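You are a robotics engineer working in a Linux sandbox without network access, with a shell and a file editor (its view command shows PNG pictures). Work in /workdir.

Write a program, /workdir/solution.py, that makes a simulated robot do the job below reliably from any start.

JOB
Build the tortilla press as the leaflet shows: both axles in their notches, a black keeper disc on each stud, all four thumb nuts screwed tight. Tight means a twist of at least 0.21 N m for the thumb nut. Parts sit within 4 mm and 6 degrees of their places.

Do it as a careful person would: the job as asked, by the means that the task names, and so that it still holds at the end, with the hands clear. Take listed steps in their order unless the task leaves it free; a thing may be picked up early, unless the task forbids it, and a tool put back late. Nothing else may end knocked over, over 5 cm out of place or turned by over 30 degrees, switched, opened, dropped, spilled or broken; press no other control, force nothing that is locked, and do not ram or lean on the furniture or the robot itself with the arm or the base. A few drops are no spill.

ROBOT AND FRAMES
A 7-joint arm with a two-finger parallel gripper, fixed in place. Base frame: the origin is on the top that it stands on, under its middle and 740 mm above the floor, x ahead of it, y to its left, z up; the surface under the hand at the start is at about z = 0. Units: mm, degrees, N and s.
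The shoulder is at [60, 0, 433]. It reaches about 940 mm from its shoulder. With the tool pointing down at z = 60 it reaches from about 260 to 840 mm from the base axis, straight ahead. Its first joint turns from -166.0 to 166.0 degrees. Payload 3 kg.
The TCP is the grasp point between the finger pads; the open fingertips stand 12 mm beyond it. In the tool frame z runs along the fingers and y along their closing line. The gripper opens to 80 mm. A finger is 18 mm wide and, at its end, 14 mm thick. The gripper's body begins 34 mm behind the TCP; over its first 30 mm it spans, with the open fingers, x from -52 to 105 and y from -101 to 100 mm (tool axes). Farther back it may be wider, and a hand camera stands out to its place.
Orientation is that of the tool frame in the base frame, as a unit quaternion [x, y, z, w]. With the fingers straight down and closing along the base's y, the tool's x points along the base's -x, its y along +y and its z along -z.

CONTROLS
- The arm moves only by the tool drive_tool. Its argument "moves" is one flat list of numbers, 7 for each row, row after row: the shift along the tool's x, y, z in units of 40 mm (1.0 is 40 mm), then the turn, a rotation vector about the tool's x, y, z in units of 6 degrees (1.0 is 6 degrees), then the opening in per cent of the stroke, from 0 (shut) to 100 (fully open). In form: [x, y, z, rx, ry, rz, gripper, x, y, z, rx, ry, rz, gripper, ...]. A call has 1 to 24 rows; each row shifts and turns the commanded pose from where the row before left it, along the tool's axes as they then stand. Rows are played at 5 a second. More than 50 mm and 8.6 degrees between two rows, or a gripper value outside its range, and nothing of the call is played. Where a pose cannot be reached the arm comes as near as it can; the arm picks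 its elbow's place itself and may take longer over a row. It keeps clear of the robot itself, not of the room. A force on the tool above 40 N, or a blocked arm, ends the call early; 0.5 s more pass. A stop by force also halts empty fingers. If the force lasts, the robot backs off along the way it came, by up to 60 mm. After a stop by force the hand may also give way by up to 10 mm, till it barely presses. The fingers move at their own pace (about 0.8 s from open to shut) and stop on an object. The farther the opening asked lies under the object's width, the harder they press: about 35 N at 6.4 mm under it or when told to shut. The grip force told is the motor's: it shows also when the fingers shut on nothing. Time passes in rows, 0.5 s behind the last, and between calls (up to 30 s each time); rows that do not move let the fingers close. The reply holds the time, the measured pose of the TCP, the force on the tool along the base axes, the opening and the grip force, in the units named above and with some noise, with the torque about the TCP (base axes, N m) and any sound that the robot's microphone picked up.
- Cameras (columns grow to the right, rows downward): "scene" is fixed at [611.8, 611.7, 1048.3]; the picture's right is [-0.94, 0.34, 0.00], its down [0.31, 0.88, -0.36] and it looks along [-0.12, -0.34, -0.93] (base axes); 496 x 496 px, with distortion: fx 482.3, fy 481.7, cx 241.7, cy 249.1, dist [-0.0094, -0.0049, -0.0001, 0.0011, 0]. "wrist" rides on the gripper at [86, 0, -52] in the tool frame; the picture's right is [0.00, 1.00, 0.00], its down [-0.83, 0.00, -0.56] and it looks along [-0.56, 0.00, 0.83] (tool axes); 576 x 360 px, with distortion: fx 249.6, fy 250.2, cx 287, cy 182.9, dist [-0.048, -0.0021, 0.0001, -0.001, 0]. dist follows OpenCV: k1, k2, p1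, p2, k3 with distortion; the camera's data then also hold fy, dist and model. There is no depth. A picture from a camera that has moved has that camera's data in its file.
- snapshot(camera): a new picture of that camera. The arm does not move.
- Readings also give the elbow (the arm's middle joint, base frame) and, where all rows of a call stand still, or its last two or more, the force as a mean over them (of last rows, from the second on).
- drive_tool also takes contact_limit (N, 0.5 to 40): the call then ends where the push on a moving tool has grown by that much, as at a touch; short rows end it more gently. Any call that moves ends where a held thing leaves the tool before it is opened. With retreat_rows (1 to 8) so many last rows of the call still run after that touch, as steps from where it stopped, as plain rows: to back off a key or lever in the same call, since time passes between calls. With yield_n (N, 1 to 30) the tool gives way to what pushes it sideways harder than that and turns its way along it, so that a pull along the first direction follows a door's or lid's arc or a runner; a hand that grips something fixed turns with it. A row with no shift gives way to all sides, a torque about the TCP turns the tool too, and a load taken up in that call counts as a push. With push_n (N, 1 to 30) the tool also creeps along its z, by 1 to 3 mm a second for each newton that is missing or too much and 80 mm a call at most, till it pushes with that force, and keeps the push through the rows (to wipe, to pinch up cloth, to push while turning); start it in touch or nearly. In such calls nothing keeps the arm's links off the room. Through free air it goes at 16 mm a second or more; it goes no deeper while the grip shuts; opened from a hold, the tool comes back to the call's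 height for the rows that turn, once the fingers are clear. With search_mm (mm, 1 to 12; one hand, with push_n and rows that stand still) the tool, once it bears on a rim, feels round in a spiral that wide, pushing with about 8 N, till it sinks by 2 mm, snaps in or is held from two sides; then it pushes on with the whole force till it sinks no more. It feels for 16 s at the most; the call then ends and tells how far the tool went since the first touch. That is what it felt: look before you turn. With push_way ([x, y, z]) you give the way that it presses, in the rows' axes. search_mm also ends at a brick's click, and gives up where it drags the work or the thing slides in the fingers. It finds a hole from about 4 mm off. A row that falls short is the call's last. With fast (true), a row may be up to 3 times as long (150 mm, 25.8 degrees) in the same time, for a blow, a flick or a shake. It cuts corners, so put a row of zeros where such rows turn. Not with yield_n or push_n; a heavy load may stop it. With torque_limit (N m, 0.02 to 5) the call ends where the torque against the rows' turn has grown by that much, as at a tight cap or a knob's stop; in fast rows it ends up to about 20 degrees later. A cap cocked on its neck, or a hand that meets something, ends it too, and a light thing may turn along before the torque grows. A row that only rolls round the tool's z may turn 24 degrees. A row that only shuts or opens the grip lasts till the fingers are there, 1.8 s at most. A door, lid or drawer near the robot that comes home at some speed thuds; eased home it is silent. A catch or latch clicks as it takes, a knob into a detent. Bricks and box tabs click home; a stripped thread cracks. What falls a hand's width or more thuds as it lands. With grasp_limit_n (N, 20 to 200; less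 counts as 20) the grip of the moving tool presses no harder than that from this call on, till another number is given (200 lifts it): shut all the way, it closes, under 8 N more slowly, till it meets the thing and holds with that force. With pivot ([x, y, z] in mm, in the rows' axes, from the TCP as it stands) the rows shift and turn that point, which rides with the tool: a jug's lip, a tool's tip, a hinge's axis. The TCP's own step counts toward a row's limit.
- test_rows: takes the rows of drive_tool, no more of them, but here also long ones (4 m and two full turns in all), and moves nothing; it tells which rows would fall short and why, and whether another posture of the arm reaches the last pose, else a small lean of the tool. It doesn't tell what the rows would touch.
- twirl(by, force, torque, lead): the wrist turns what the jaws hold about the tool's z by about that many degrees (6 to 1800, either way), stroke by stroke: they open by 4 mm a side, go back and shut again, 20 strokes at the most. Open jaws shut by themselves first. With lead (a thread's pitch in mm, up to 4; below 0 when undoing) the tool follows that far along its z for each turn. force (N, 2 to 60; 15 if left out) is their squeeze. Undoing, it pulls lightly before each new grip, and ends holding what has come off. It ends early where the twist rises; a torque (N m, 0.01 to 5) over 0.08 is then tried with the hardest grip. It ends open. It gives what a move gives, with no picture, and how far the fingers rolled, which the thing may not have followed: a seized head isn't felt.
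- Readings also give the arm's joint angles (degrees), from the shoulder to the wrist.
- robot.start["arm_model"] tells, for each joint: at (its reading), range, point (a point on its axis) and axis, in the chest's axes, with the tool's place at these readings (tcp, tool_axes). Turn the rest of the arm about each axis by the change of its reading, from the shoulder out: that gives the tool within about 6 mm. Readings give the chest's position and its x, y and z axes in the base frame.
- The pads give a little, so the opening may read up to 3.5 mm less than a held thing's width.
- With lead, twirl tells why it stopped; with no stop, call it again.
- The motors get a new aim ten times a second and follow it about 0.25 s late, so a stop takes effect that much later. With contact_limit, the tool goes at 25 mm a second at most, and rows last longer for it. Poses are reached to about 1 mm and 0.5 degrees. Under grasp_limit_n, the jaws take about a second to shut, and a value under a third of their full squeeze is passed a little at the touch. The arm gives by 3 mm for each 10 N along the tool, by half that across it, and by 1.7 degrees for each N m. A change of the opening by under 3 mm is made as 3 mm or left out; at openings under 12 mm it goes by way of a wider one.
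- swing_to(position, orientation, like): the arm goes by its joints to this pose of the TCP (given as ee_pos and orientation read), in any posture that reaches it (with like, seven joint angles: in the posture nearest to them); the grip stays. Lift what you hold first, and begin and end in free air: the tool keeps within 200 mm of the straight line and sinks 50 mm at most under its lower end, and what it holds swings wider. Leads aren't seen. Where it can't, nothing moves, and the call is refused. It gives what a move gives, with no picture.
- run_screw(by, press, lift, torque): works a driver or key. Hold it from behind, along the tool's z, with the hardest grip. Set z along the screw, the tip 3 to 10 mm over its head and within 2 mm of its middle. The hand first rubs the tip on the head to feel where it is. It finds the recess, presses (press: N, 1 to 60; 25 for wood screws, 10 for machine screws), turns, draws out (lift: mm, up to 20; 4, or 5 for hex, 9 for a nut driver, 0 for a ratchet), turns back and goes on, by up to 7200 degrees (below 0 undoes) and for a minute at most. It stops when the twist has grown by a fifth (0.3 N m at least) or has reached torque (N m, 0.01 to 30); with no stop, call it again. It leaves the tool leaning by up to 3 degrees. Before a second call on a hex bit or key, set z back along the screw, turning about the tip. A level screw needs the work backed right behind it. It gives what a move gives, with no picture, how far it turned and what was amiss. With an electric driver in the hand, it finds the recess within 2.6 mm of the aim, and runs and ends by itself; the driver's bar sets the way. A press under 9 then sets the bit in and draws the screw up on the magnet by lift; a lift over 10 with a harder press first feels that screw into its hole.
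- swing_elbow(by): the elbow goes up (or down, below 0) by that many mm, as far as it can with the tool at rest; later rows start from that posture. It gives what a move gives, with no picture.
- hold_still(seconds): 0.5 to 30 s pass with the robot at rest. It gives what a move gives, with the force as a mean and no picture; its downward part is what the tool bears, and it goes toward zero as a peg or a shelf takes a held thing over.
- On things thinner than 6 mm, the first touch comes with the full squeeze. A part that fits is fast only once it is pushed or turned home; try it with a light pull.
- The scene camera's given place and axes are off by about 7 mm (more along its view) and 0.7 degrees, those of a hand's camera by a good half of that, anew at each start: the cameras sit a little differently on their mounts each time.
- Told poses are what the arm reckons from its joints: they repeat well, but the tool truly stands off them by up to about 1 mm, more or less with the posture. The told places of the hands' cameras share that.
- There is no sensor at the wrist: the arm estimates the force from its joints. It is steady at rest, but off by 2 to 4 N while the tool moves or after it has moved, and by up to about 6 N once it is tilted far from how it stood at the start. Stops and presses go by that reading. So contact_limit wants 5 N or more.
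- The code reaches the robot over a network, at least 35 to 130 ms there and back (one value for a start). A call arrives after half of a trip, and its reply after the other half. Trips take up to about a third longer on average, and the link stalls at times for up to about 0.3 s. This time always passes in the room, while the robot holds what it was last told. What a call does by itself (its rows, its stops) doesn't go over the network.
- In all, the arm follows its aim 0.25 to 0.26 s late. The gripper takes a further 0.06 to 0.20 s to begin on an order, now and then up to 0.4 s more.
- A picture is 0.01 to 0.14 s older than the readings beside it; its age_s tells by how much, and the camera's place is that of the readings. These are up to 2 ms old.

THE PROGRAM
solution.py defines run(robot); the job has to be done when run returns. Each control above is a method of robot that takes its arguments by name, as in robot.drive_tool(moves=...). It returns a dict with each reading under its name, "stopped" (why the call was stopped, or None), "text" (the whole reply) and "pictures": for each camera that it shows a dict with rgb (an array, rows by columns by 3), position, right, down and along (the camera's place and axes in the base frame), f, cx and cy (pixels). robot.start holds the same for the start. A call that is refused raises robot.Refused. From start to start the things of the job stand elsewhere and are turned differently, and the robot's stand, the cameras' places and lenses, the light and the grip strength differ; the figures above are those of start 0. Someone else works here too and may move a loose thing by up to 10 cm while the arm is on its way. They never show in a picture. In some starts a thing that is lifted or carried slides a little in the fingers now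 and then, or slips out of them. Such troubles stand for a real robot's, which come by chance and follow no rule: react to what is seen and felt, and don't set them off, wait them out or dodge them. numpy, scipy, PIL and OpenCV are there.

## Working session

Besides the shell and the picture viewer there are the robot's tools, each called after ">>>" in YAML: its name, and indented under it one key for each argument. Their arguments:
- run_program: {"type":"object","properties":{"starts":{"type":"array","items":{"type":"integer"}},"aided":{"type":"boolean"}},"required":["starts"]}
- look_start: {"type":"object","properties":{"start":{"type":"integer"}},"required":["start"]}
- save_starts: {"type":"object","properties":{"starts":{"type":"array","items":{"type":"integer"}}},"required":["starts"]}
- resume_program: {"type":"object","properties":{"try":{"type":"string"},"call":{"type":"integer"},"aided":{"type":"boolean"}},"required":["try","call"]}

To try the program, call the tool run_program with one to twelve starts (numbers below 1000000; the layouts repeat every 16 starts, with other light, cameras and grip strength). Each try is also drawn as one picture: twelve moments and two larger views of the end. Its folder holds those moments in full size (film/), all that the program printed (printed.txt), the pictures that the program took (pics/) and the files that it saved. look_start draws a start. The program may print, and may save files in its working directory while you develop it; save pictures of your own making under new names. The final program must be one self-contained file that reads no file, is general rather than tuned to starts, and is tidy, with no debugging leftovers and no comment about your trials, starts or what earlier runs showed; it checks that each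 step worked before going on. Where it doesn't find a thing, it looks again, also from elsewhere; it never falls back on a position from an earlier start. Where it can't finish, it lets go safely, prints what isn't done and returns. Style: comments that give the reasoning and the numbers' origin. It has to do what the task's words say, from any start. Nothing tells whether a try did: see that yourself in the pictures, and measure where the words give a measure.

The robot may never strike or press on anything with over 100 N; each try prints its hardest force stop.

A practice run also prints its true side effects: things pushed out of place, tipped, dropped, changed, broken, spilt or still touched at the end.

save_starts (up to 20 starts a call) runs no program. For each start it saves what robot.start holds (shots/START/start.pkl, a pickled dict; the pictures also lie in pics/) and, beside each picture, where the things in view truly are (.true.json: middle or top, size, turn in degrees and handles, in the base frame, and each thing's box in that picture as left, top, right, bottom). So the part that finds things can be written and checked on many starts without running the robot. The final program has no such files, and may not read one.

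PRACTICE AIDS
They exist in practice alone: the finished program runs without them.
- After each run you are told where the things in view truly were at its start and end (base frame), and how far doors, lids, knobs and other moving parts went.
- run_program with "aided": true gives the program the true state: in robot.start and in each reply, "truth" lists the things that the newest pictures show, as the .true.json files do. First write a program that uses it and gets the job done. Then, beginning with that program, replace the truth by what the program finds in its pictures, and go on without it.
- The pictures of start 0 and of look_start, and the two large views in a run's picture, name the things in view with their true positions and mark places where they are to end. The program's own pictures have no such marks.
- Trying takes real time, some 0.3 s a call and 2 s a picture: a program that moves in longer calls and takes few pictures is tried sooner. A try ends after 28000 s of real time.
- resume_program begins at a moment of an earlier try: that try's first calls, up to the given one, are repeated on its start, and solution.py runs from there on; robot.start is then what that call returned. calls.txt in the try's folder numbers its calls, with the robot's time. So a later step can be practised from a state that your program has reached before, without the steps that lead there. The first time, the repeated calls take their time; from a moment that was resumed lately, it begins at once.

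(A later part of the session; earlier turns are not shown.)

```bash
cd /workdir/dev; cat p2_vision.py
```

```text
# ------------------------------------------------------------------------------------- pictures

class View:
    """One picture and its camera; `mount` corrects the camera's told pose."""

    def __init__(self, picture, mount=np.zeros(6), finger_gap=None):
        self.rgb = picture["rgb"]
        self.smooth = cv2.GaussianBlur(self.rgb.astype(np.float32), (0, 0), .7)
        self.focal = np.array([picture["f"], picture["fy"]])
        self.centre, self.dist = np.array([picture["cx"], picture["cy"]]), np.array(picture["dist"])
        axes = np.column_stack([picture["right"], picture["down"], picture["along"]])
        self.told = pose_of(picture["position"], Rotation.from_matrix(axes).as_matrix())
        self.pose = self.told @ twist(mount)
        self.tool = self.told @ inv(CAMERA)   # of use for the wrist camera alone
        self.free = np.zeros(self.rgb.shape[:2], np.uint8)
        self.free[4:-4, 4:-4] = 1
        if finger_gap is not None:
            self.hide_fingers(finger_gap)

    def hide_fingers(self, gap):
        """Mask each finger's tip and shank, taken as boxes in the tool frame."""
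        for side in (-1, 1):
            for xs, ys, zs in (((-10, 10), (-1, 16), (-9, 13)), ((-12, 11), (8, 28), (-34, -8))):
                corners = np.array(list(itertools.product(xs, side * (gap / 2 + np.array(ys)), zs)))
                uv = self.project(apply(self.tool, corners))
                cv2.fillConvexPoly(self.free, cv2.convexHull(uv.round().astype(np.int32)), 0)

    @property
    def eye(self):
        return self.pose[:3, 3]

    def project(self, points, pose=None):
        pose = self.pose if pose is None else pose
        q = (points - pose[:3, 3]) @ pose[:3, :3]
        x, y = (q[..., i] / np.maximum(q[..., 2], 1.) for i in (0, 1))
        r2 = np.minimum(x * x + y * y, 3.)  # the lens model folds over far outside the picture
        k1, k2, p1, p2, k3 = self.dist
        gain = 1 + r2 * (k1 + r2 * (k2 + r2 * k3))
        return np.stack([x * gain + 2 * p1 * x * y + p2 * (r2 + 2 * x * x),
                         y * gain + p1 * (r2 + 2 * y * y) + 2 * p2 * x * y], -1) * self.focal + self.centre

    def read(self, image, uv):
        uv = uv.astype(np.float32)
        return cv2.remap(image, uv[..., 0], uv[..., 1], cv2.INTER_LINEAR)

    def sees(self, points, others=()):
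        seen = self.read(self.free, self.project(points)[None])[0] > 0
        for other in others:
            back = inv(other.pose)
            seen &= ~blocked(apply(back, points), apply(back, self.eye), other.shape.boxes, .5)
        return seen

    def grain(self, points):
        """The length on a level surface that one pixel covers at these points."""
        ray = points - self.eye
        return norm(ray, axis=-1) ** 2 / np.maximum(-ray[..., 2], 1.) / self.focal[0]

    def colour(self, thing, others=()):
        face = apply(thing.pose, thing.shape.face)
        face = face[self.sees(face, others)]
        return np.median(self.read(self.smooth, self.project(face)[None])[0], 0) if len(face) else None

    def colours(self, thing, others=()):
        """Samples from all over the thing's image."""
        points = apply(thing.pose, inside_of(thing.shape, 200))
        return self.read(self.smooth, self.project(points)[None])[0][self.sees(points, others)]

    def edges(self, thing, others, reach, lost=0.):
        """Look across each visible edge of the model, up to `reach` pixels, for the picture's edge.

        Returns the model points' numbers, the pixels found, the normals and the edges' strengths.
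        """
        shape, T = thing.shape, thing.pose
        eye = apply(inv(T), self.eye)
        points = apply(T, shape.outline(eye, lost)[0])
        ok = self.sees(points, others) & shape.shows(eye)
        uv = self.project(points)
        along = self.project(points + shape.tangent @ T[:3, :3].T) - uv
        along /= norm(along, axis=1)[:, None] + 1e-9
        # Two edges that run side by side within the blur can't be told apart: keep the main one.
        index = np.flatnonzero(ok)
        a, b = index[cKDTree(uv[index]).query_pairs(2.5, output_type="ndarray")].T
        close = (shape.edge[a] != shape.edge[b]) & (abs((along[a] * along[b]).sum(1)) > .9)
        a, b = a[close], b[close]
        ok[a[~shape.search[a]]] = ok[b[~shape.search[b]]] = False
        index = np.flatnonzero(ok)
        uv, along = uv[index], along[index]
        normal = along[:, ::-1] * [-1, 1]
        if not len(index):
            return index, uv, normal, np.zeros(0)
        steps = np.arange(-reach - 2, reach + 2.1, .5)
        across = uv[:, None] + steps[:, None] * normal[:, None]
        profile = sum(self.read(self.smooth, across + k * along[:, None]) for k in (-1, 0, 1)) / 3
        step = norm(profile[:, 6:-2] - profile[:, 2:-6], axis=2)
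        groove = np.maximum((profile[:, 8:] + profile[:, :-8]) / 2 - profile[:, 4:-4], 0).sum(2)
        contrast = np.where(shape.groove[index, None], groove, step)
        steps = steps[4:-4]
        peak = (contrast[:, 1:-1] >= contrast[:, :-2]) & (contrast[:, 1:-1] > contrast[:, 2:])
        best = np.argmax(peak * contrast[:, 1:-1] * np.exp(-(steps[1:-1] / reach) ** 2), 1) + 1
        left, top, right = (contrast[np.arange(len(index)), best + k] for k in (-1, 0, 1))
        offset = steps[best] + np.clip(.25 * (left - right) / np.minimum(left - 2 * top + right, -1e-6), -.5, .5)
        # Grain and noise reach about 5 grey levels; from 20 on an edge counts in full.
        return index, uv + normal * offset[:, None], normal, np.clip((top - 5) / 15, 0, 1) * peak.any(1)


# The wrist camera in the tool frame, as the robot's description gives it.
CAMERA = pose_of([86.3, 0, -52], np.column_stack([[0, 1, 0], [-.8271, 0, -.562], [-.562, 0, .8271]]))
MOUNT_ERROR = np.array([4, 4, 4, .5, .5, .5])

# How far a pose may differ from a guess: shifts along, then turns about, the thing's own axes.
LEVEL = np.array([20, 20, 2, .05, .05, 20])
LYING = np.array([20, 20, .1, .05, .05, 20])
ASKEW = np.array([20, 20, 4, 10, 10, 20])
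FREE = np.full(6, 10.)


def fit(thing, views, spread=LEVEL, others=(), reaches=(4, 3, 2, 1.5), frame=np.eye(4), mount=None):
    """Move the thing till its edges lie on those of the pictures; sets its pose and its score.

    The pose is held to the guess by `spread`, along the axes of `frame` (given in the thing's own).
    With a `mount`, the camera's mount is fitted too, and returned.
    """
    shape, guess, unframe = thing.shape, thing.pose @ frame, inv(frame)
    x = np.zeros(7) if mount is None else np.r_[np.zeros(7), mount]   # the pose, the width lost in shade, the mount
    prior = 1 / np.r_[spread, shape.dim, MOUNT_ERROR][:len(x)]
    for reach in reaches:
        found = [(view, *view.edges(thing, others, reach, x[6])) for view in views]
        found = [(view, [shape.outline(apply(inv(thing.pose), view.eye), lost)[0][i] for lost in (0, 1)],
                  uv, normal, strength, i) for view, i, uv, normal, strength in found if len(i)]
        if not found:
            thing.score = thing.shown = 0.
            return mount

        def misses(x):
            T = guess @ twist(x[:6]) @ unframe
            return np.concatenate([
                ((view.project(apply(T, full + x[6] * (less - full)), None if mount is None else view.told @ twist(x[7:]))
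                  - uv) * normal).sum(1) for view, (full, less), uv, normal, _, _ in found])

        strength = np.concatenate([f[4] for f in found])
        index = np.concatenate([f[5] for f in found])
        miss = misses(x)
        jacobian = np.column_stack([misses(x + d) - miss for d in np.eye(len(x)) * .01]) / .01
        step = np.zeros(len(x))
        for _ in range(5):
            weight = strength * shape.weight[index] / (1 + ((miss + jacobian @ step) / (reach / 3)) ** 2)
            step = -np.linalg.solve((jacobian.T * weight) @ jacobian + np.diag(prior ** 2),
                                    (jacobian.T * weight) @ miss + prior ** 2 * x)
        x = x + step
        thing.pose = guess @ twist(x[:6]) @ unframe
        if mount is not None:
            for view in views:
                view.pose = view.told @ twist(x[7:])
    # The score is the share of the visible edges that the pictures confirm.
    hit = np.minimum(2 * strength, 1) * (abs(miss + jacobian @ step) < .8)
    thing.shown = shape.weight[index].sum()
    thing.score = float(hit @ shape.weight[index] / (thing.shown + 8))
    return None if mount is None else x[7:]


def coloured_right(kind, rgb):
    """Wide limits, for the light and the cameras' colour casts differ, and brass may glare white."""
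    r, g, b = np.moveaxis(rgb, -1, 0) + 1.
    if kind in ("base", "plate"):
        return (r > 1.15 * g) & (g > 1.3 * b) & (g > 60)
    if kind in ("yoke", "post"):
        return (r > 1.12 * g) & (r < 2.2 * g) & (g < 150)
    if kind == "lever":
        return (r > 1.45 * g) & (g < 1.4 * b)
    if kind == "disc":
        return (r < 1.4 * b) & (g < 160)
    if kind == "nut":
        return (g > 1.4 * b) & (r < 1.6 * g) | (g > 215)
    if kind == "tray":
        return (r < 2 * b) & (g < 170)
    return (r < 1.65 * b) & (g > 80)


class Survey:
    """Pictures laid onto level planes over a square of the table, and searched there."""

    # Cell size, and the step and the range of the turns tried: the rim moves by about a cell a step.
    SEARCH = {"base": (3., 3, 360), "leaflet": (5., 2, 360), "tray": (5., 3, 180), "plate": (3., 4, 360),
              "lever": (3., 3, 180), "yoke": (1.5, 3, 180),
              "post": (1.5, 10, 360), "disc": (1.5, 360, 360), "nut": (1.5, 360, 360)}

    def __init__(self, views, low, high, others=()):
        self.views, self.low, self.high, self.others = views, np.array(low), np.array(high), list(others)
        self.layers = {}

    def layer(self, z, cell):
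        """At height z: the edges' direction, as a vector of the doubled angle, and the colour."""
        if (z, cell) not in self.layers:
            x, y = np.meshgrid(*(np.arange(a, b, cell) for a, b in zip(self.low, self.high)))
            points = np.stack([x, y, 0 * x + z], -1).astype(np.float32)
            total, weights = np.zeros(x.shape, np.complex64), np.full(x.shape, 1e-6, np.float32)
            colour = np.zeros(points.shape, np.float32)
            for view in self.views:
                uv, grain = view.project(points), view.grain(points)
                free = view.free.copy()
                for other in self.others:
                    for box in other.corners():
                        if box[:, 2].max() > z + 3 and ((box - view.eye) @ view.pose[:3, 2]).min() > 10:
                            box[:, 2] = np.maximum(box[:, 2], z)
                            outline = np.clip(view.project(box), -3000, 3000).astype(np.int32)
                            cv2.fillConvexPoly(free, cv2.convexHull(outline), 0)
                seen = cv2.erode(view.read(free, uv), np.ones((3, 3), np.uint8))
                rgb = view.read(view.smooth, uv)
                image = cv2.GaussianBlur(np.log(rgb + 40), (0, 0), .7)
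                gradient = cv2.Sobel(image, -1, 1, 0) + 1j * cv2.Sobel(image, -1, 0, 1)
                edge = (gradient ** 2).sum(2) * np.clip(grain / cell, 1, 2) ** 2
                weight = seen / np.maximum(grain, .6) ** 4  # the sharpest view of a spot counts most
                total += weight * edge / (abs(edge) + .12)
                colour += weight[..., None] * rgb
                weights += weight
            total /= weights
            self.layers[z, cell] = (cv2.GaussianBlur(np.dstack([total.real, total.imag]), (0, 0), .7),
                                    colour / weights[..., None])
        return self.layers[z, cell]

    def guesses(self, kind, floor, count):
        """The poses at which the thing's top edges match the layers best."""
        shape, (cell, turn, turns) = SHAPES[kind], self.SEARCH[kind]
        corner = (shape.point + np.sqrt(2) * shape.outward * shape.radius[:, None]).round(3)
        point, tangent, weight = (a[shape.search] for a in (corner, shape.tangent, shape.weight))
        half = int(norm(point[:, :2], axis=1).max() / cell) + 2
        best = best_yaw = None
        for yaw in range(0, turns, turn):
            spin = np.exp(1j * np.radians(yaw))
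            at = (point[:, 0] + 1j * point[:, 1]) * spin / cell + half * (1 + 1j)
            normal = -((tangent[:, 0] + 1j * tangent[:, 1]) * spin) ** 2 * weight / weight.sum()
            match = 0
            for z in np.unique(point[:, 2]):
                on = point[:, 2] == z
                stamp = np.zeros((2 * half + 1, 2 * half + 1, 2), np.float32)
                np.add.at(stamp, (at[on].imag.round().astype(int), at[on].real.round().astype(int)),
                          np.c_[normal[on].real, normal[on].imag])
                layer = cv2.copyMakeBorder(self.layer(z + floor, cell)[0], *[half] * 4, cv2.BORDER_CONSTANT)
                match = match + cv2.matchTemplate(layer, stamp, cv2.TM_CCORR)
            if best is None:
                best, best_yaw = match, np.zeros(match.shape)
            best_yaw[match > best], best = yaw, np.maximum(best, match)
        rows, columns = np.indices(best.shape)
        spin, share = np.exp(1j * np.radians(best_yaw)) / cell, 0
        for z in np.unique(shape.face[:, 2]):   # the look of the face, at each cell's best turn
            edges, colour = self.layer(z + floor, cell)
            right = coloured_right(kind, colour).astype(np.float32)
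            if kind == "leaflet":   # its print tells it from the floor, which is as pale
                right *= np.minimum(cv2.blur(norm(edges, axis=2), (9, 9)) / .15, 1)
            for x, y, _ in shape.face[shape.face[:, 2] == z]:
                at = columns + 1j * rows + (x + 1j * y) * spin
                share += cv2.remap(right, np.float32(at.real), np.float32(at.imag), cv2.INTER_LINEAR) / len(shape.face)
        best *= share
        for _ in range(count):
            row, column = np.unravel_index(best.argmax(), best.shape)
            if best[row, column] < (.03 if kind == "leaflet" else .1):
                return
            yield flat(*(self.low + [column * cell, row * cell]), floor, best_yaw[row, column])
            cv2.circle(best, (int(column), int(row)), int(max(15 / cell, half / 3)), 0, -1)

    def best_views(self, thing, count=3):
        points = apply(thing.pose, thing.shape.point[thing.shape.search])
        worth = [(view.sees(points, self.others) / view.grain(points)).mean() for view in self.views]
        return [self.views[i] for i in np.argsort(worth)[::-1][:count] if worth[i] > .5 * max(worth)]

    def find(self, kind, count, floor=TRAY_FLOOR / 2, reaches=(4, 3, 2, 1.5)):
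        """Up to `count` fitted candidates of the right colour, the best first."""
        found = []
        for pose in self.guesses(kind, floor, count):
            ends = (0, 180) if kind in ("lever", "base", "post") else (0,)
            slides = (0, 8, -8, 16, -16) if kind == "lever" else (0,)   # its long edges match anywhere along them
            rivals = [Thing(kind, pose @ flat(x, yaw=yaw)) for x in slides for yaw in ends]
            views = self.best_views(rivals[0])
            for rival in rivals:
                fit(rival, views, LEVEL, self.others, reaches)
            thing = max(rivals, key=lambda rival: rival.score)
            colours = [view.colour(thing, self.others) for view in views]
            if any(rgb is not None and coloured_right(kind, rgb) for rgb in colours):
                found.append(thing)
        return sorted(found, key=lambda thing: -thing.score)


def colour_cells(rgb):
    """Hue and brightness, as indices into a histogram."""
    r, g, b = np.moveaxis(np.log(rgb + 15), -1, 0)
    return tuple(np.clip(v, 0, 47).astype(int) for v in ((r - g) * 28 + 12, (g - b) * 28 + 12, (g - 2.7) * 12))


def histogram(colours, blur):
    counts = np.zeros((48, 48, 48))
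    np.add.at(counts, colour_cells(np.vstack(colours)), 1)
    return gaussian_filter(counts / counts.sum(), blur)


class Hunt:
    """The search for a part that fell and may lie in any pose, in several pictures at once.

    Many resting poses are drawn by lot. Those whose edges come near the pictures', with the
    part's colour between them, are improved.
    """

    SIZE, FOCAL, BINS = (620, 390), 250., 8   # the pictures are redrawn without distortion
    CELL = 3.

    def __init__(self, kind, palette, views, centre, others, floor):
        self.kind, self.shape = kind, SHAPES[kind]
        self.views, self.centre, self.others = views, centre, others
        # Shade and glare give colours that the part has not shown before, so rare ones count as well.
        own, common = histogram(palette, (1, 1, 3)) + 2e-4, histogram([view.smooth[view.free > 0] for view in views], (.7, .7, 1))
        self.likely = np.float32(own / (own + 2 * common))
        self.maps = [self.edge_maps(view) for view in views]
        self.low = np.float32(centre[:2] - 330)
        x, y = np.meshgrid(*(np.arange(a, a + 660, self.CELL) for a in self.low))
        heights = floor(np.c_[x.ravel(), y.ravel(), np.zeros(x.size)]).reshape(x.shape).astype(np.float32)
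        self.heights = cv2.erode(heights, np.ones((5, 5), np.uint8))   # a guess may be a little inside its prop

    def edge_maps(self, view):
        """For each direction, the distance to the nearest such edge; how well the colour fits the
        part; and the depth from which on the view is blocked."""
        u, v = np.meshgrid(*(np.arange(n) - n / 2 for n in self.SIZE))
        rays = np.dstack([u / self.FOCAL, v / self.FOCAL, 0 * u + 1]) @ view.pose[:3, :3].T
        uv = view.project(view.eye + 100 * rays)
        rgb, free = view.read(view.smooth, uv), view.read(view.free, uv) > 0
        image = np.log(rgb + 25)
        doubled = ((cv2.Sobel(image, -1, 1, 0) + 1j * cv2.Sobel(image, -1, 0, 1)) ** 2).sum(2)
        gradient = 1000 * np.sqrt(doubled)
        edge = (cv2.Canny(np.int16(gradient.real), np.int16(gradient.imag), 180, 320, L2gradient=True) > 0) & free
        near = [edge & ((doubled * np.exp(-2j * np.pi * k / self.BINS)).real < -.75 * abs(doubled)) for k in range(self.BINS)]
        depth = np.where(free, 2000., 0.)[::4, ::4]
        for other in self.others:
            back = inv(other.pose)
            local = rays[::4, ::4] @ back[:3, :3].T + 1e-9
            for low, high in other.shape.boxes - apply(back, view.eye):
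                enter, leave = np.minimum(low / local, high / local).max(2), np.maximum(low / local, high / local).min(2)
                depth = np.where((0 < enter) & (enter < leave), np.minimum(depth, enter + 10), depth)
        distances = [cv2.distanceTransform(np.uint8(~on), cv2.DIST_L2, 3) for on in near]
        return distances, self.likely[colour_cells(rgb)], np.float32(depth)

    def rest(self, poses):
        """Lower or raise each pose till the part lies on what is under it."""
        x, y, z = np.moveaxis(poses[:, :3] @ np.float32(np.insert(box_edges(self.shape.boxes, 25), 3, 1, 1).T), 1, 0)
        under = cv2.remap(self.heights, (x - self.low[0]) / self.CELL, (y - self.low[1]) / self.CELL, cv2.INTER_NEAREST)
        poses[:, 2, 3] += (under - z).max(1)
        return poses

    def rater(self, reach):
        """A function that tells how much better than by chance each pose matches the pictures."""
        shape, count = self.shape, 90
        pick = np.linspace(0, len(shape.point) - 1, count).astype(int)
        point = np.r_[(shape.point + shape.outward * shape.radius[:, None])[pick], inside_of(shape, 20)]
        point, tangent, middle = np.float32(np.insert(point, 3, 1, 1).T), np.float32(shape.tangent[pick].T), middle_of(shape)
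        sights = np.float32([shape.shows(middle + 300 * sight)[pick] * shape.weight[pick] for sight in SIGHTS])
        sights /= sights.sum(1)[:, None] + 5
        gains = [[np.maximum(1 - distance / reach, 0) for distance in maps[0]] for maps in self.maps]
        gains = [np.vstack([gain - cv2.blur(gain, (41, 41)) for gain in of_view]) for of_view in gains]

        def rate(poses):
            total = 0
            for view, gain, (_, likely, depth) in zip(self.views, gains, self.maps):
                seen = np.float32(inv(view.pose)[:3]) @ poses
                (x, y, z), (dx, dy, dz) = np.moveaxis(seen @ point, 1, 0), np.moveaxis(seen[..., :3] @ tangent, 1, 0)
                x, y = x / np.maximum(z, 20), y / np.maximum(z, 20)
                u, v = x * self.FOCAL + self.SIZE[0] / 2, y * self.FOCAL + self.SIZE[1] / 2
                free = (z > 20) & (z < cv2.remap(depth, u / 4, v / 4, cv2.INTER_NEAREST))
                way = cv2.phase(dx - x[:, :count] * dz, dy - y[:, :count] * dz)
                way = np.floor(way * np.float32(self.BINS / np.pi) + .5) % self.BINS
                near = cv2.remap(gain, u[:, :count], v[:, :count] + way * self.SIZE[1], cv2.INTER_NEAREST)
                sight = -np.einsum("ni,nij->nj", seen @ np.float32([*middle, 1]), seen[..., :3])
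                total += (near * free[:, :count] * sights[(sight @ SIGHTS.T).argmax(1)]).sum(1)
                colour = cv2.remap(likely, u[:, count:], v[:, count:], cv2.INTER_NEAREST)
                total += ((np.minimum(colour, .6) - .4) * free[:, count:]).mean(1) / 2
            return total
        return lambda poses: np.concatenate([rate(poses[k:k + 2000]) for k in range(0, len(poses), 2000)])

    def guesses(self, random, count=300000, span=160):
        middle, size = middle_of(self.shape), norm(np.ptp(self.shape.point, axis=0)) / 3

        def resting(turns, places):
            poses = np.tile(np.eye(4, dtype=np.float32), (len(turns), 1, 1))
            poses[:, :3, :3], poses[:, :3, 3] = turns, places - turns @ middle
            return np.concatenate([self.rest(poses[k:k + 5000]) for k in range(0, len(poses), 5000)])

        # It lies on one of its faces, or leans from there over one edge or two.
        angles = random.uniform(-1, 1, (count, 3)) * [45, 45, 180] * (random.random((count, 3)) < [.5, .5, 1])
        turns = Rotation.from_euler("xyz", angles, degrees=True).as_matrix() @ random.choice(RESTS[self.kind], count)[:, :3, :3]
        poses = resting(turns, self.centre + random.uniform(-span, span, (count, 3)))
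        for reach, keep, tries in ((12, 3000, 0), (12, 1000, 15), (8, 300, 30), (5, 80, 50), (3, 30, 80)):
            rate = self.rater(reach)
            for step in (reach / 2, reach / 3, reach / 4) if tries else ():
                change = random.normal(0, step, (2, len(poses), tries, 3)) * (np.arange(tries) > 0)[:, None]
                turns = Rotation.from_rotvec(change[0].reshape(-1, 3) / size).as_matrix() @ poses[:, :3, :3].repeat(tries, 0)
                moved = resting(turns, (poses[:, :3] @ [*middle, 1]).repeat(tries, 0) + change[1].reshape(-1, 3))
                poses = moved[rate(moved).reshape(-1, tries).argmax(1) + np.arange(len(poses)) * tries]
            poses = poses[np.argsort(-rate(poses))[:keep]]
        return [pose_of(pose[:3, 3], Rotation.from_matrix(pose[:3, :3]).as_matrix()) for pose in poses]

    def likeness(self, thing):
        """How well the colours within its outline fit the part, from 0 to 1."""
        colours = np.vstack([view.colours(thing, self.others) for view in self.views])
        return self.likely[colour_cells(colours)].sum() / (len(colours) + 20)

    def find(self, random, seeds=()):
        """Fitted candidates of the right colour, the best first. The seeds are poses to be tried in any case."""
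        middle, found, tried = middle_of(self.shape), [], []
        # Turned over, these parts differ only by a notch, a gap or an axle.
        turns = {"post": 180 * np.eye(4, 3), "yoke": [(0, 0, 0), (0, 180, 0)], "lever": [(0, 0, 0), (0, 0, 180)]}
        twins = [pose_of(middle) @ twist([0, 0, 0, *turn]) @ pose_of(-middle) for turn in turns.get(self.kind, [(0, 0, 0)])]
        for pose in [*seeds, *self.guesses(random)]:
            if len(tried) == 8 + len(seeds) or any(norm(untwist(inv(other) @ pose)) < 8 for other in tried[len(seeds):]):
                continue
            tried.append(pose)
            for twin in twins:
                thing = Thing(self.kind, pose @ twin)
                fit(thing, self.views, FREE, self.others, (5, 4, 3, 2, 1.5))
                if self.kind in ("disc", "nut", "lever") and thing.pose[2, 2] < 0:
                    thing.pose = thing.pose @ pose_of(middle) @ twist([0, 0, 0, 180, 0, 0]) @ pose_of(-middle)
                thing.like = self.likeness(thing)  #D
                if self.likeness(thing) > (.3 if self.kind == "plate" else .45):   # the plate is as pale as the table
                    found.append(thing)
        # An edge speaks for a pose if it is confirmed more often than a wrong twin's edges are.
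        chance = min(.6, max([thing.score - .1 for thing in found], default=0))
        return sorted(found, key=lambda thing: (chance - thing.score) * thing.shown)
```

```bash
cd /workdir/dev; cat p3_arm.py
```

```text
# ------------------------------------------------------------------------------ reach and room

SHOULDER = np.array([60., 0., 433.])
FINGERTIP = 12.   # beyond the TCP
SAFE_Z = 340.     # the fingers pass over the leaflet, the tallest thing here
STEEP = -.45      # the tool's z has to point down more than this, 63 degrees from the vertical
LOOSE_TOP = 75.   # no loose part stands higher, so a way above this is safe from those that were moved


def polar(position):
    """Distance and direction of a place from the first joint's axis."""
    x, y = position[:2] - SHOULDER[:2]
    return np.hypot(x, y), np.degrees(np.arctan2(y, x))


def roll_of(tool):
    """The tool's heading against the arm's. The last joint allows about -119 to 209 degrees."""
    upright = twist(np.r_[0, 0, 0, -lean_of(tool)]) @ tool
    return wrap(yaw_of(upright) - polar(tool[:3, 3])[1] - 45) + 45


def lean_of(tool):
    """The rotation vector that takes straight down to the tool's z."""
    axis = np.cross([0, 0, -1.], tool[:3, 2])
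    return axis / (norm(axis) + 1e-12) * tilt_of(tool)


def tool_at(radius, direction, z, roll, *lean):
    turned = twist([0, 0, 0, *(lean or (0, 0, 0))]) @ flat(yaw=direction + roll) @ DOWN
    return pose_of(np.r_[SHOULDER[:2], z] + radius * heading(direction), turned[:3, :3])


def coordinates(tool):
    """The reverse of tool_at()."""
    return np.array([*polar(tool[:3, 3]), tool[2, 3], roll_of(tool), *lean_of(tool)])


class Kinematics:
    def __init__(self, start):
        model, chest = start["arm_model"], np.array(start["chest position"])
        self.at, self.range = np.array(model["at"]), np.array(model["range"])
        self.point, self.axis = np.array(model["point"]) + chest, np.array(model["axis"])
        self.axis /= norm(self.axis, axis=1)[:, None]
        axes = Rotation.from_matrix(np.transpose(model["tool_axes"])).as_matrix()
        self.tool = pose_of(model["tcp"] + chest, axes)

    def forward(self, joints):
        """The tool's pose, and a point on and the direction of each joint's axis."""
        turns = Rotation.from_rotvec(self.axis * np.radians(joints - self.at)[:, None]).as_matrix()
        T, points, axes = np.eye(4), [], []
        for point, axis, turn in zip(self.point, self.axis, turns):
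            points.append(apply(T, point))
            axes.append(T[:3, :3] @ axis)
            T = T @ pose_of(point - turn @ point, turn)
        return T @ self.tool, np.array(points), np.array(axes)

    def solve(self, tool):
        """Joint angles for a pose, with the elbow up and room left at every joint; else None."""
        radius, direction = polar(tool[:3, 3])
        joints = np.array([direction, radius / 9 - 10, 0, np.clip(215 - radius / 5, 60, 160), 0, 25, -roll_of(tool)])
        free = np.array([0, 1, 3, 4, 5, 6])  # the third joint stays at zero, which keeps the elbow up
        for _ in range(25):
            T, points, axes = self.forward(joints)
            turn = Rotation.from_matrix(tool[:3, :3] @ T[:3, :3].T).as_rotvec()
            miss = np.r_[tool[:3, 3] - T[:3, 3], 300 * turn]
            if norm(miss) < .3:
                inside = (joints > self.range[:, 0] + [3, 3, 3, 32, 3, 5, 10]).all()
                return joints if inside and (joints < self.range[:, 1] - [3, 3, 3, 1, 3, 5, 10]).all() else None
            J = np.vstack([np.cross(axes, T[:3, 3] - points).T, 300 * axes.T])[:, free]
            step = np.linalg.solve(J.T @ J + 30 * np.eye(6), J.T @ miss)
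            joints[free] += np.degrees(step) / max(1, abs(step).max() / .4)
        return None


def hand_boxes(gap):
    """The hand in the tool frame: the robot's description, refined by touching it on a stud."""
    s = Shape()
    for side in (-1, 1):
        s.box(-9, 9, side * gap / 2, side * (gap / 2 + 14), -8, FINGERTIP)
        s.box(-10.5, 10.5, side * (gap / 2 + 8), side * (gap / 2 + 26), -34, -8)
    s.box(-21, 21, -101, 101, -60, -34)    # the body, which grows thicker upward
    s.box(-24, 24, -103, 103, -90, -60)
    s.box(-32, 32, -104, 104, -105, -90)
    s.box(-52, -20, -20, 20, -85, -43)     # the block on its back
    for x0, x1, z in ((86, 105, -48), (76, 86, -53), (66, 76, -59), (20, 66, -68)):
        s.box(x0, x1, -18, 18, -100, z)    # the slanting camera and its bracket
    s.box(-52, 52, -104, 104, -145, -105)  # the wrist
    s.box(-52, 52, -52, 52, -260, -145)
    return s.boxes


class Body:
    """The hand at one opening, with what it carries, for telling how near it comes to things."""

    # The leaflet's and the stand's models are the least exact.
    MARGIN = {"leaflet": 3., "stand": 4.}

    def __init__(self, gap, load=None, grip=None):
        self.boxes = hand_boxes(gap)
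        self.points = box_edges(self.boxes)
        self.hull = self.points[self.points[:, 2] <= -34]   # all but the fingers has to stay off the table
        self.load = None if load is None else (load.shape.boxes, grip)
        if load is not None:
            carried = apply(grip, box_edges(load.shape.boxes))
            self.points, self.hull = np.r_[self.points, carried], np.r_[self.hull, carried]

    def clearance(self, tool, things, enough=30.):
        """Two boxes are nearest at an edge of one or a corner of the other, so both are tried."""
        points, back = apply(tool, self.points), inv(tool)
        low, high = points.min(0) - enough, points.max(0) + enough
        least = min(enough, apply(tool, self.hull)[:, 2].min() - TRAY_FLOOR)
        for thing in things:
            corners = thing.corners().reshape(-1, 3)
            a, b = corners.min(0), corners.max(0)
            if (a > high).any() or (b < low).any():
                continue
            corners = apply(back, corners)
            gaps = [box_distance(corners, self.boxes)]
            if self.load:
                gaps.append(box_distance(apply(inv(self.load[1]), corners), self.load[0]))
            near = points[((points > a - enough) & (points < b + enough)).all(1)]
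            if len(near):
                gaps.append(thing.distance(near))
            least = min(least, np.concatenate(gaps).min() - self.MARGIN.get(thing.kind, 0))
        return least


@functools.lru_cache(None)
def body_at(gap):
    return Body(gap)


# -------------------------------------------------------------------------------------- the arm

class Trouble(Exception):
    """A step went wrong; the text says how."""


class Boxed(Trouble):
    """The hand is boxed in."""


class Moved(Trouble):
    """A part is not where it should be; `where` is the place to start looking."""

    def __init__(self, text, where):
        super().__init__(text)
        self.where = where


class Fell(Moved):
    """The same for a part that may have tipped over."""


class Arm:
    def __init__(self, robot):
        self.robot, self.kinematics = robot, Kinematics(robot.start)
        self.mount = np.zeros(6)
        self.biases = [View(robot.start["pictures"]["wrist"]).tool[:3, 3] - robot.start["ee_pos"]]
        self.note(robot.start)
        self.opening = self.gap
        self.held = None   # the thing in the fingers
        self.grip = None   # and its pose in the tool frame
        self.squared = None   # that pose as it was planned
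        self.drops = 0

    def note(self, reply):
        self.pose = pose_of(reply["ee_pos"] + np.median(self.biases, 0),
                            Rotation.from_quat(reply["orientation"]).as_matrix())
        self.gap, self.reply = reply["finger_gap"], reply
        return reply["stopped"]

    def look(self):
        """A wrist picture. Its camera's place tells the tool's pose more finely than the readings do."""
        view = View(self.robot.snapshot(camera="wrist")["pictures"]["wrist"], self.mount, self.gap)
        self.biases.append(view.tool[:3, 3] - self.reply["ee_pos"])
        self.pose = view.tool
        if self.held:
            self.held.pose = self.pose @ self.grip
        return view

    def body(self):
        return Body(self.gap if self.held else self.opening, self.held, self.grip)

    def rows(self, poses, start):
        steps = [untwist(inv(a) @ b) / [40, 40, 40, 6, 6, 6] for a, b in zip([start] + poses, poses)]
        return [float(x) for step in steps for x in (*step, min(100, self.opening / .8))]

    def play(self, poses, **options):
        """Drive through the poses, a row each. Returns why the arm stopped early, or None."""
        start = self.pose
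        for first in range(0, len(poses), 24):
            part = poses[first:first + 24]
            stopped = self.note(self.robot.drive_tool(moves=self.rows(part, start), **options))
            if stopped: print('  stop', stopped[:100], self.gap) if 'grew' not in stopped and 'sank' not in stopped else 0  #D
            if stopped and "left the tool" in stopped:   # give the fingers time to shut on nothing
                self.note(self.robot.hold_still(seconds=.6))
            if self.held and self.gap < 8:
                thing, self.held, self.drops = self.held, None, self.drops + 1
                way = np.array([start] + part)   # the arm notices some two rows late
                row = max(0, norm(way[:, :3, 3] - self.pose[:3, 3], axis=1).argmin() - 2)
                raise Fell(f"the {thing.kind} slipped out of the fingers", apply(way[row] @ self.grip, middle_of(thing.shape)))
            if stopped:
                return stopped
            start = part[-1]
        return None

    def line(self, goal, step=30., rest=0, **options):
        way = untwist(inv(self.pose) @ goal)
        count = int(max(norm(way[:3]) / step, norm(way[3:]) / 6)) + 1
        return self.play([self.pose @ twist(way * (k + 1) / count) for k in range(count)] + [goal] * rest, **options)

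    def settle(self, goal, points=np.zeros((1, 3)), within=.4):
        """Friction leaves the arm up to 1 mm off; nudge it till these tool points are nearer than that."""
        for _ in range(5):
            miss = apply(self.pose, points) - apply(goal, points)
            if norm(miss[:, :2], axis=1).max() < within and abs(miss[:, 2]).max() < 2 * within:
                break
            stopped = self.line(self.pose @ twist(.7 * untwist(inv(self.pose) @ goal)), 4, contact_limit=12)
            if stopped:
                return stopped
        return None

    def fingers(self, opening, **options):
        self.opening = opening
        self.note(self.robot.drive_tool(moves=self.rows([self.pose] * 2, self.pose), **options))

    def reaches(self, tool, things=()):
        """Whether the joints allow the pose, with the wrist and the forearm clear of tall things."""
        joints = self.kinematics.solve(tool) if tool[2, 2] < STEEP and -105 <= roll_of(tool) <= 195 else None
        if joints is None:
            return False
        elbow, wrist = self.kinematics.forward(joints)[1][[3, 4]]
        forearm = np.linspace(wrist, elbow, 6)
        return all(thing.distance(forearm).min() > 90 for thing in things if thing.kind in ("leaflet", "base"))

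    def within_reach(self, tool):
        """The pose, shifted toward the middle of the arm's range as far as it has to be."""
        radius, direction = polar(tool[:3, 3])
        for shift in np.arange(0, 400, 12):
            moved = flat(*np.sign(520 - radius) * shift * heading(direction)) @ tool
            joints = self.kinematics.solve(moved)
            if joints is not None and joints[3] < 170:   # folded further, the arm may swing its elbow round
                return moved
        return tool

    def sweep(self, a, b, step=36):
        """Poses from a to b round the robot, so that the last joint never has to pass its stop."""
        ends = np.array([coordinates(a), coordinates(b)])
        change = ends[1] - ends[0]
        length = norm([change[0], np.radians(change[1]) * ends[:, 0].max(), change[2]])
        turn = norm([change[1] + change[3], *change[4:]])
        count = int(max(length / step, turn / 7)) + 1
        return [tool_at(*v) for v in np.linspace(*ends, count + 1)[1:]]

    def shaft(self, end, height, body, things, wanted):
        """Poses from an end of a way up to the height, with a step aside first if something overhangs."""
        wanted = min(wanted, body.clearance(end, things) - 1)
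        asides = [np.zeros(3)] + [d * heading(a) for d in (30, 60, 90) for a in range(0, 360, 45)]
        for aside in asides:
            beside = flat(*aside) @ end
            top = self.within_reach(raised(beside, height - end[2, 3]))
            poses = [end] + (self.sweep(end, beside, 15) if aside.any() else []) + self.sweep(beside, top)
            fine = self.sweep(end, beside, 10) + self.sweep(beside, top, 15)
            if all(body.clearance(T, things) >= wanted for T in fine) and all(self.reaches(T) for T in poses[1:]):
                return poses
        return None

    def route(self, goal, things):
        """The lowest way up, across and down that keeps well clear of everything."""
        body, lowest = self.body(), max(self.pose[2, 3], goal[2, 3])
        if norm((goal - self.pose)[:2, 3]) > 30:
            lowest = max(lowest, *(T[2, 3] + LOOSE_TOP - apply(T, body.points)[:, 2].min() for T in (self.pose, goal)))
        for wanted in (25, 12, 4):
            for height in np.r_[lowest, np.arange(lowest + 20, 420, 25)]:
                rise, fall = (self.shaft(end, height, body, things, wanted) for end in (self.pose, goal))
                if not rise or not fall:
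                    break
                across = self.sweep(rise[-1], fall[-1])
                if (all(body.clearance(T, things) >= wanted for T in across)
                        and all(self.reaches(T, things) for T in across)):
                    return rise[1:] + across + fall[-2::-1] + [goal]
        return self.winding_route(goal, body, things)

    def winding_route(self, goal, body, things):
        """Where no plain way is clear, two trees of short steps grow from the ends till they meet."""
        scale = np.array([1, 8, 1, 2, 3, 3, 3])   # about the mm by which the hand's rim moves for each unit
        ends = np.array([coordinates(self.pose), coordinates(goal)])
        tight = np.array([body.clearance(T, things) for T in (self.pose, goal)]) - 1
        low, high = ends.min(0) - [60, 12, 0, 40, 20, 20, 0], ends.max(0) + [120, 12, 0, 40, 20, 20, 0]
        low[2], high[2] = high[2], max(high[2], SAFE_Z + 80)

        def free(v):   # more room is asked for, the farther from the ends
            away, tool = norm((v - ends) * scale, axis=1), tool_at(*v)
            return (body.clearance(tool, things) >= min(12, *(tight + away / 12))
                    and (away.min() < 30 or self.reaches(tool, things)))

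        def steps(a, b):
            return list(np.linspace(a, b, int(norm((b - a) * scale) / 14) + 2)[1:])

        def grow(tree, target):
            """A tree is a list of ways from its root. Returns the way that gets nearest the target."""
            way = tree[norm((np.array([way[-1] for way in tree]) - target) * scale, axis=1).argmin()]
            for v in itertools.takewhile(free, steps(way[-1], target)):
                way = way + [v]
                tree.append(way)
            return way

        trees, random = [[[end]] for end in ends], np.random.default_rng(0)
        for k in range(400):
            first = grow(trees[k % 2], random.uniform(low, high))
            second = grow(trees[1 - k % 2], first[-1])
            if np.allclose(first[-1], second[-1]):
                way = second + first[-2::-1] if k % 2 else first + second[-2::-1]
                for i in list(range(1, len(way) - 1)) * 2:   # the arm would cut sharp corners anyhow
                    if free((way[i - 1] + way[i + 1]) / 2):
                        way[i] = (way[i - 1] + way[i + 1]) / 2
                print('  winding', k, len(way))  #D
                return [tool_at(*v) for v in way[1:]] + [goal]
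        raise Boxed("there is no clear way for the arm")

    def untangle(self, things):
        """The arm's own choice of posture drifts toward the joints' stops; swing it back, high up."""
        top = self.within_reach(raised(self.pose, max(0, SAFE_Z + 40 - self.pose[2, 3])))
        self.play(self.route(top, things))
        joints = self.kinematics.solve(top)
        if joints is not None and self.pose[2, 3] > SAFE_Z:
            with contextlib.suppress(self.robot.Refused):   # nothing has moved then
                self.note(self.robot.swing_to(position=top[:3, 3].tolist(), like=joints.tolist(),
                                              orientation=Rotation.from_matrix(top[:3, :3]).as_quat().tolist()))
            print('  untangled', np.round(self.reply['joint angles']).tolist())  #D

    def travel(self, goal, things):
        for attempt in range(3):
            if attempt == 2 or abs(self.reply["joint angles"][2]) > (70 if self.held else 35):
                self.untangle(things)
            try:
                stopped = self.play(self.route(goal, things))
            except Boxed:   # by the models the hand touches something already, so no way counts as clear
                stopped = self.line(self.within_reach(raised(self.pose, 40)), 6, contact_limit=15)
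            miss = untwist(inv(self.pose) @ goal)
            if norm(miss[:3]) < 5 and norm(miss[3:]) < 2:
                return
            if stopped and "force" in stopped:
                break
        raise Trouble(f"the arm did not get there ({stopped})")
```

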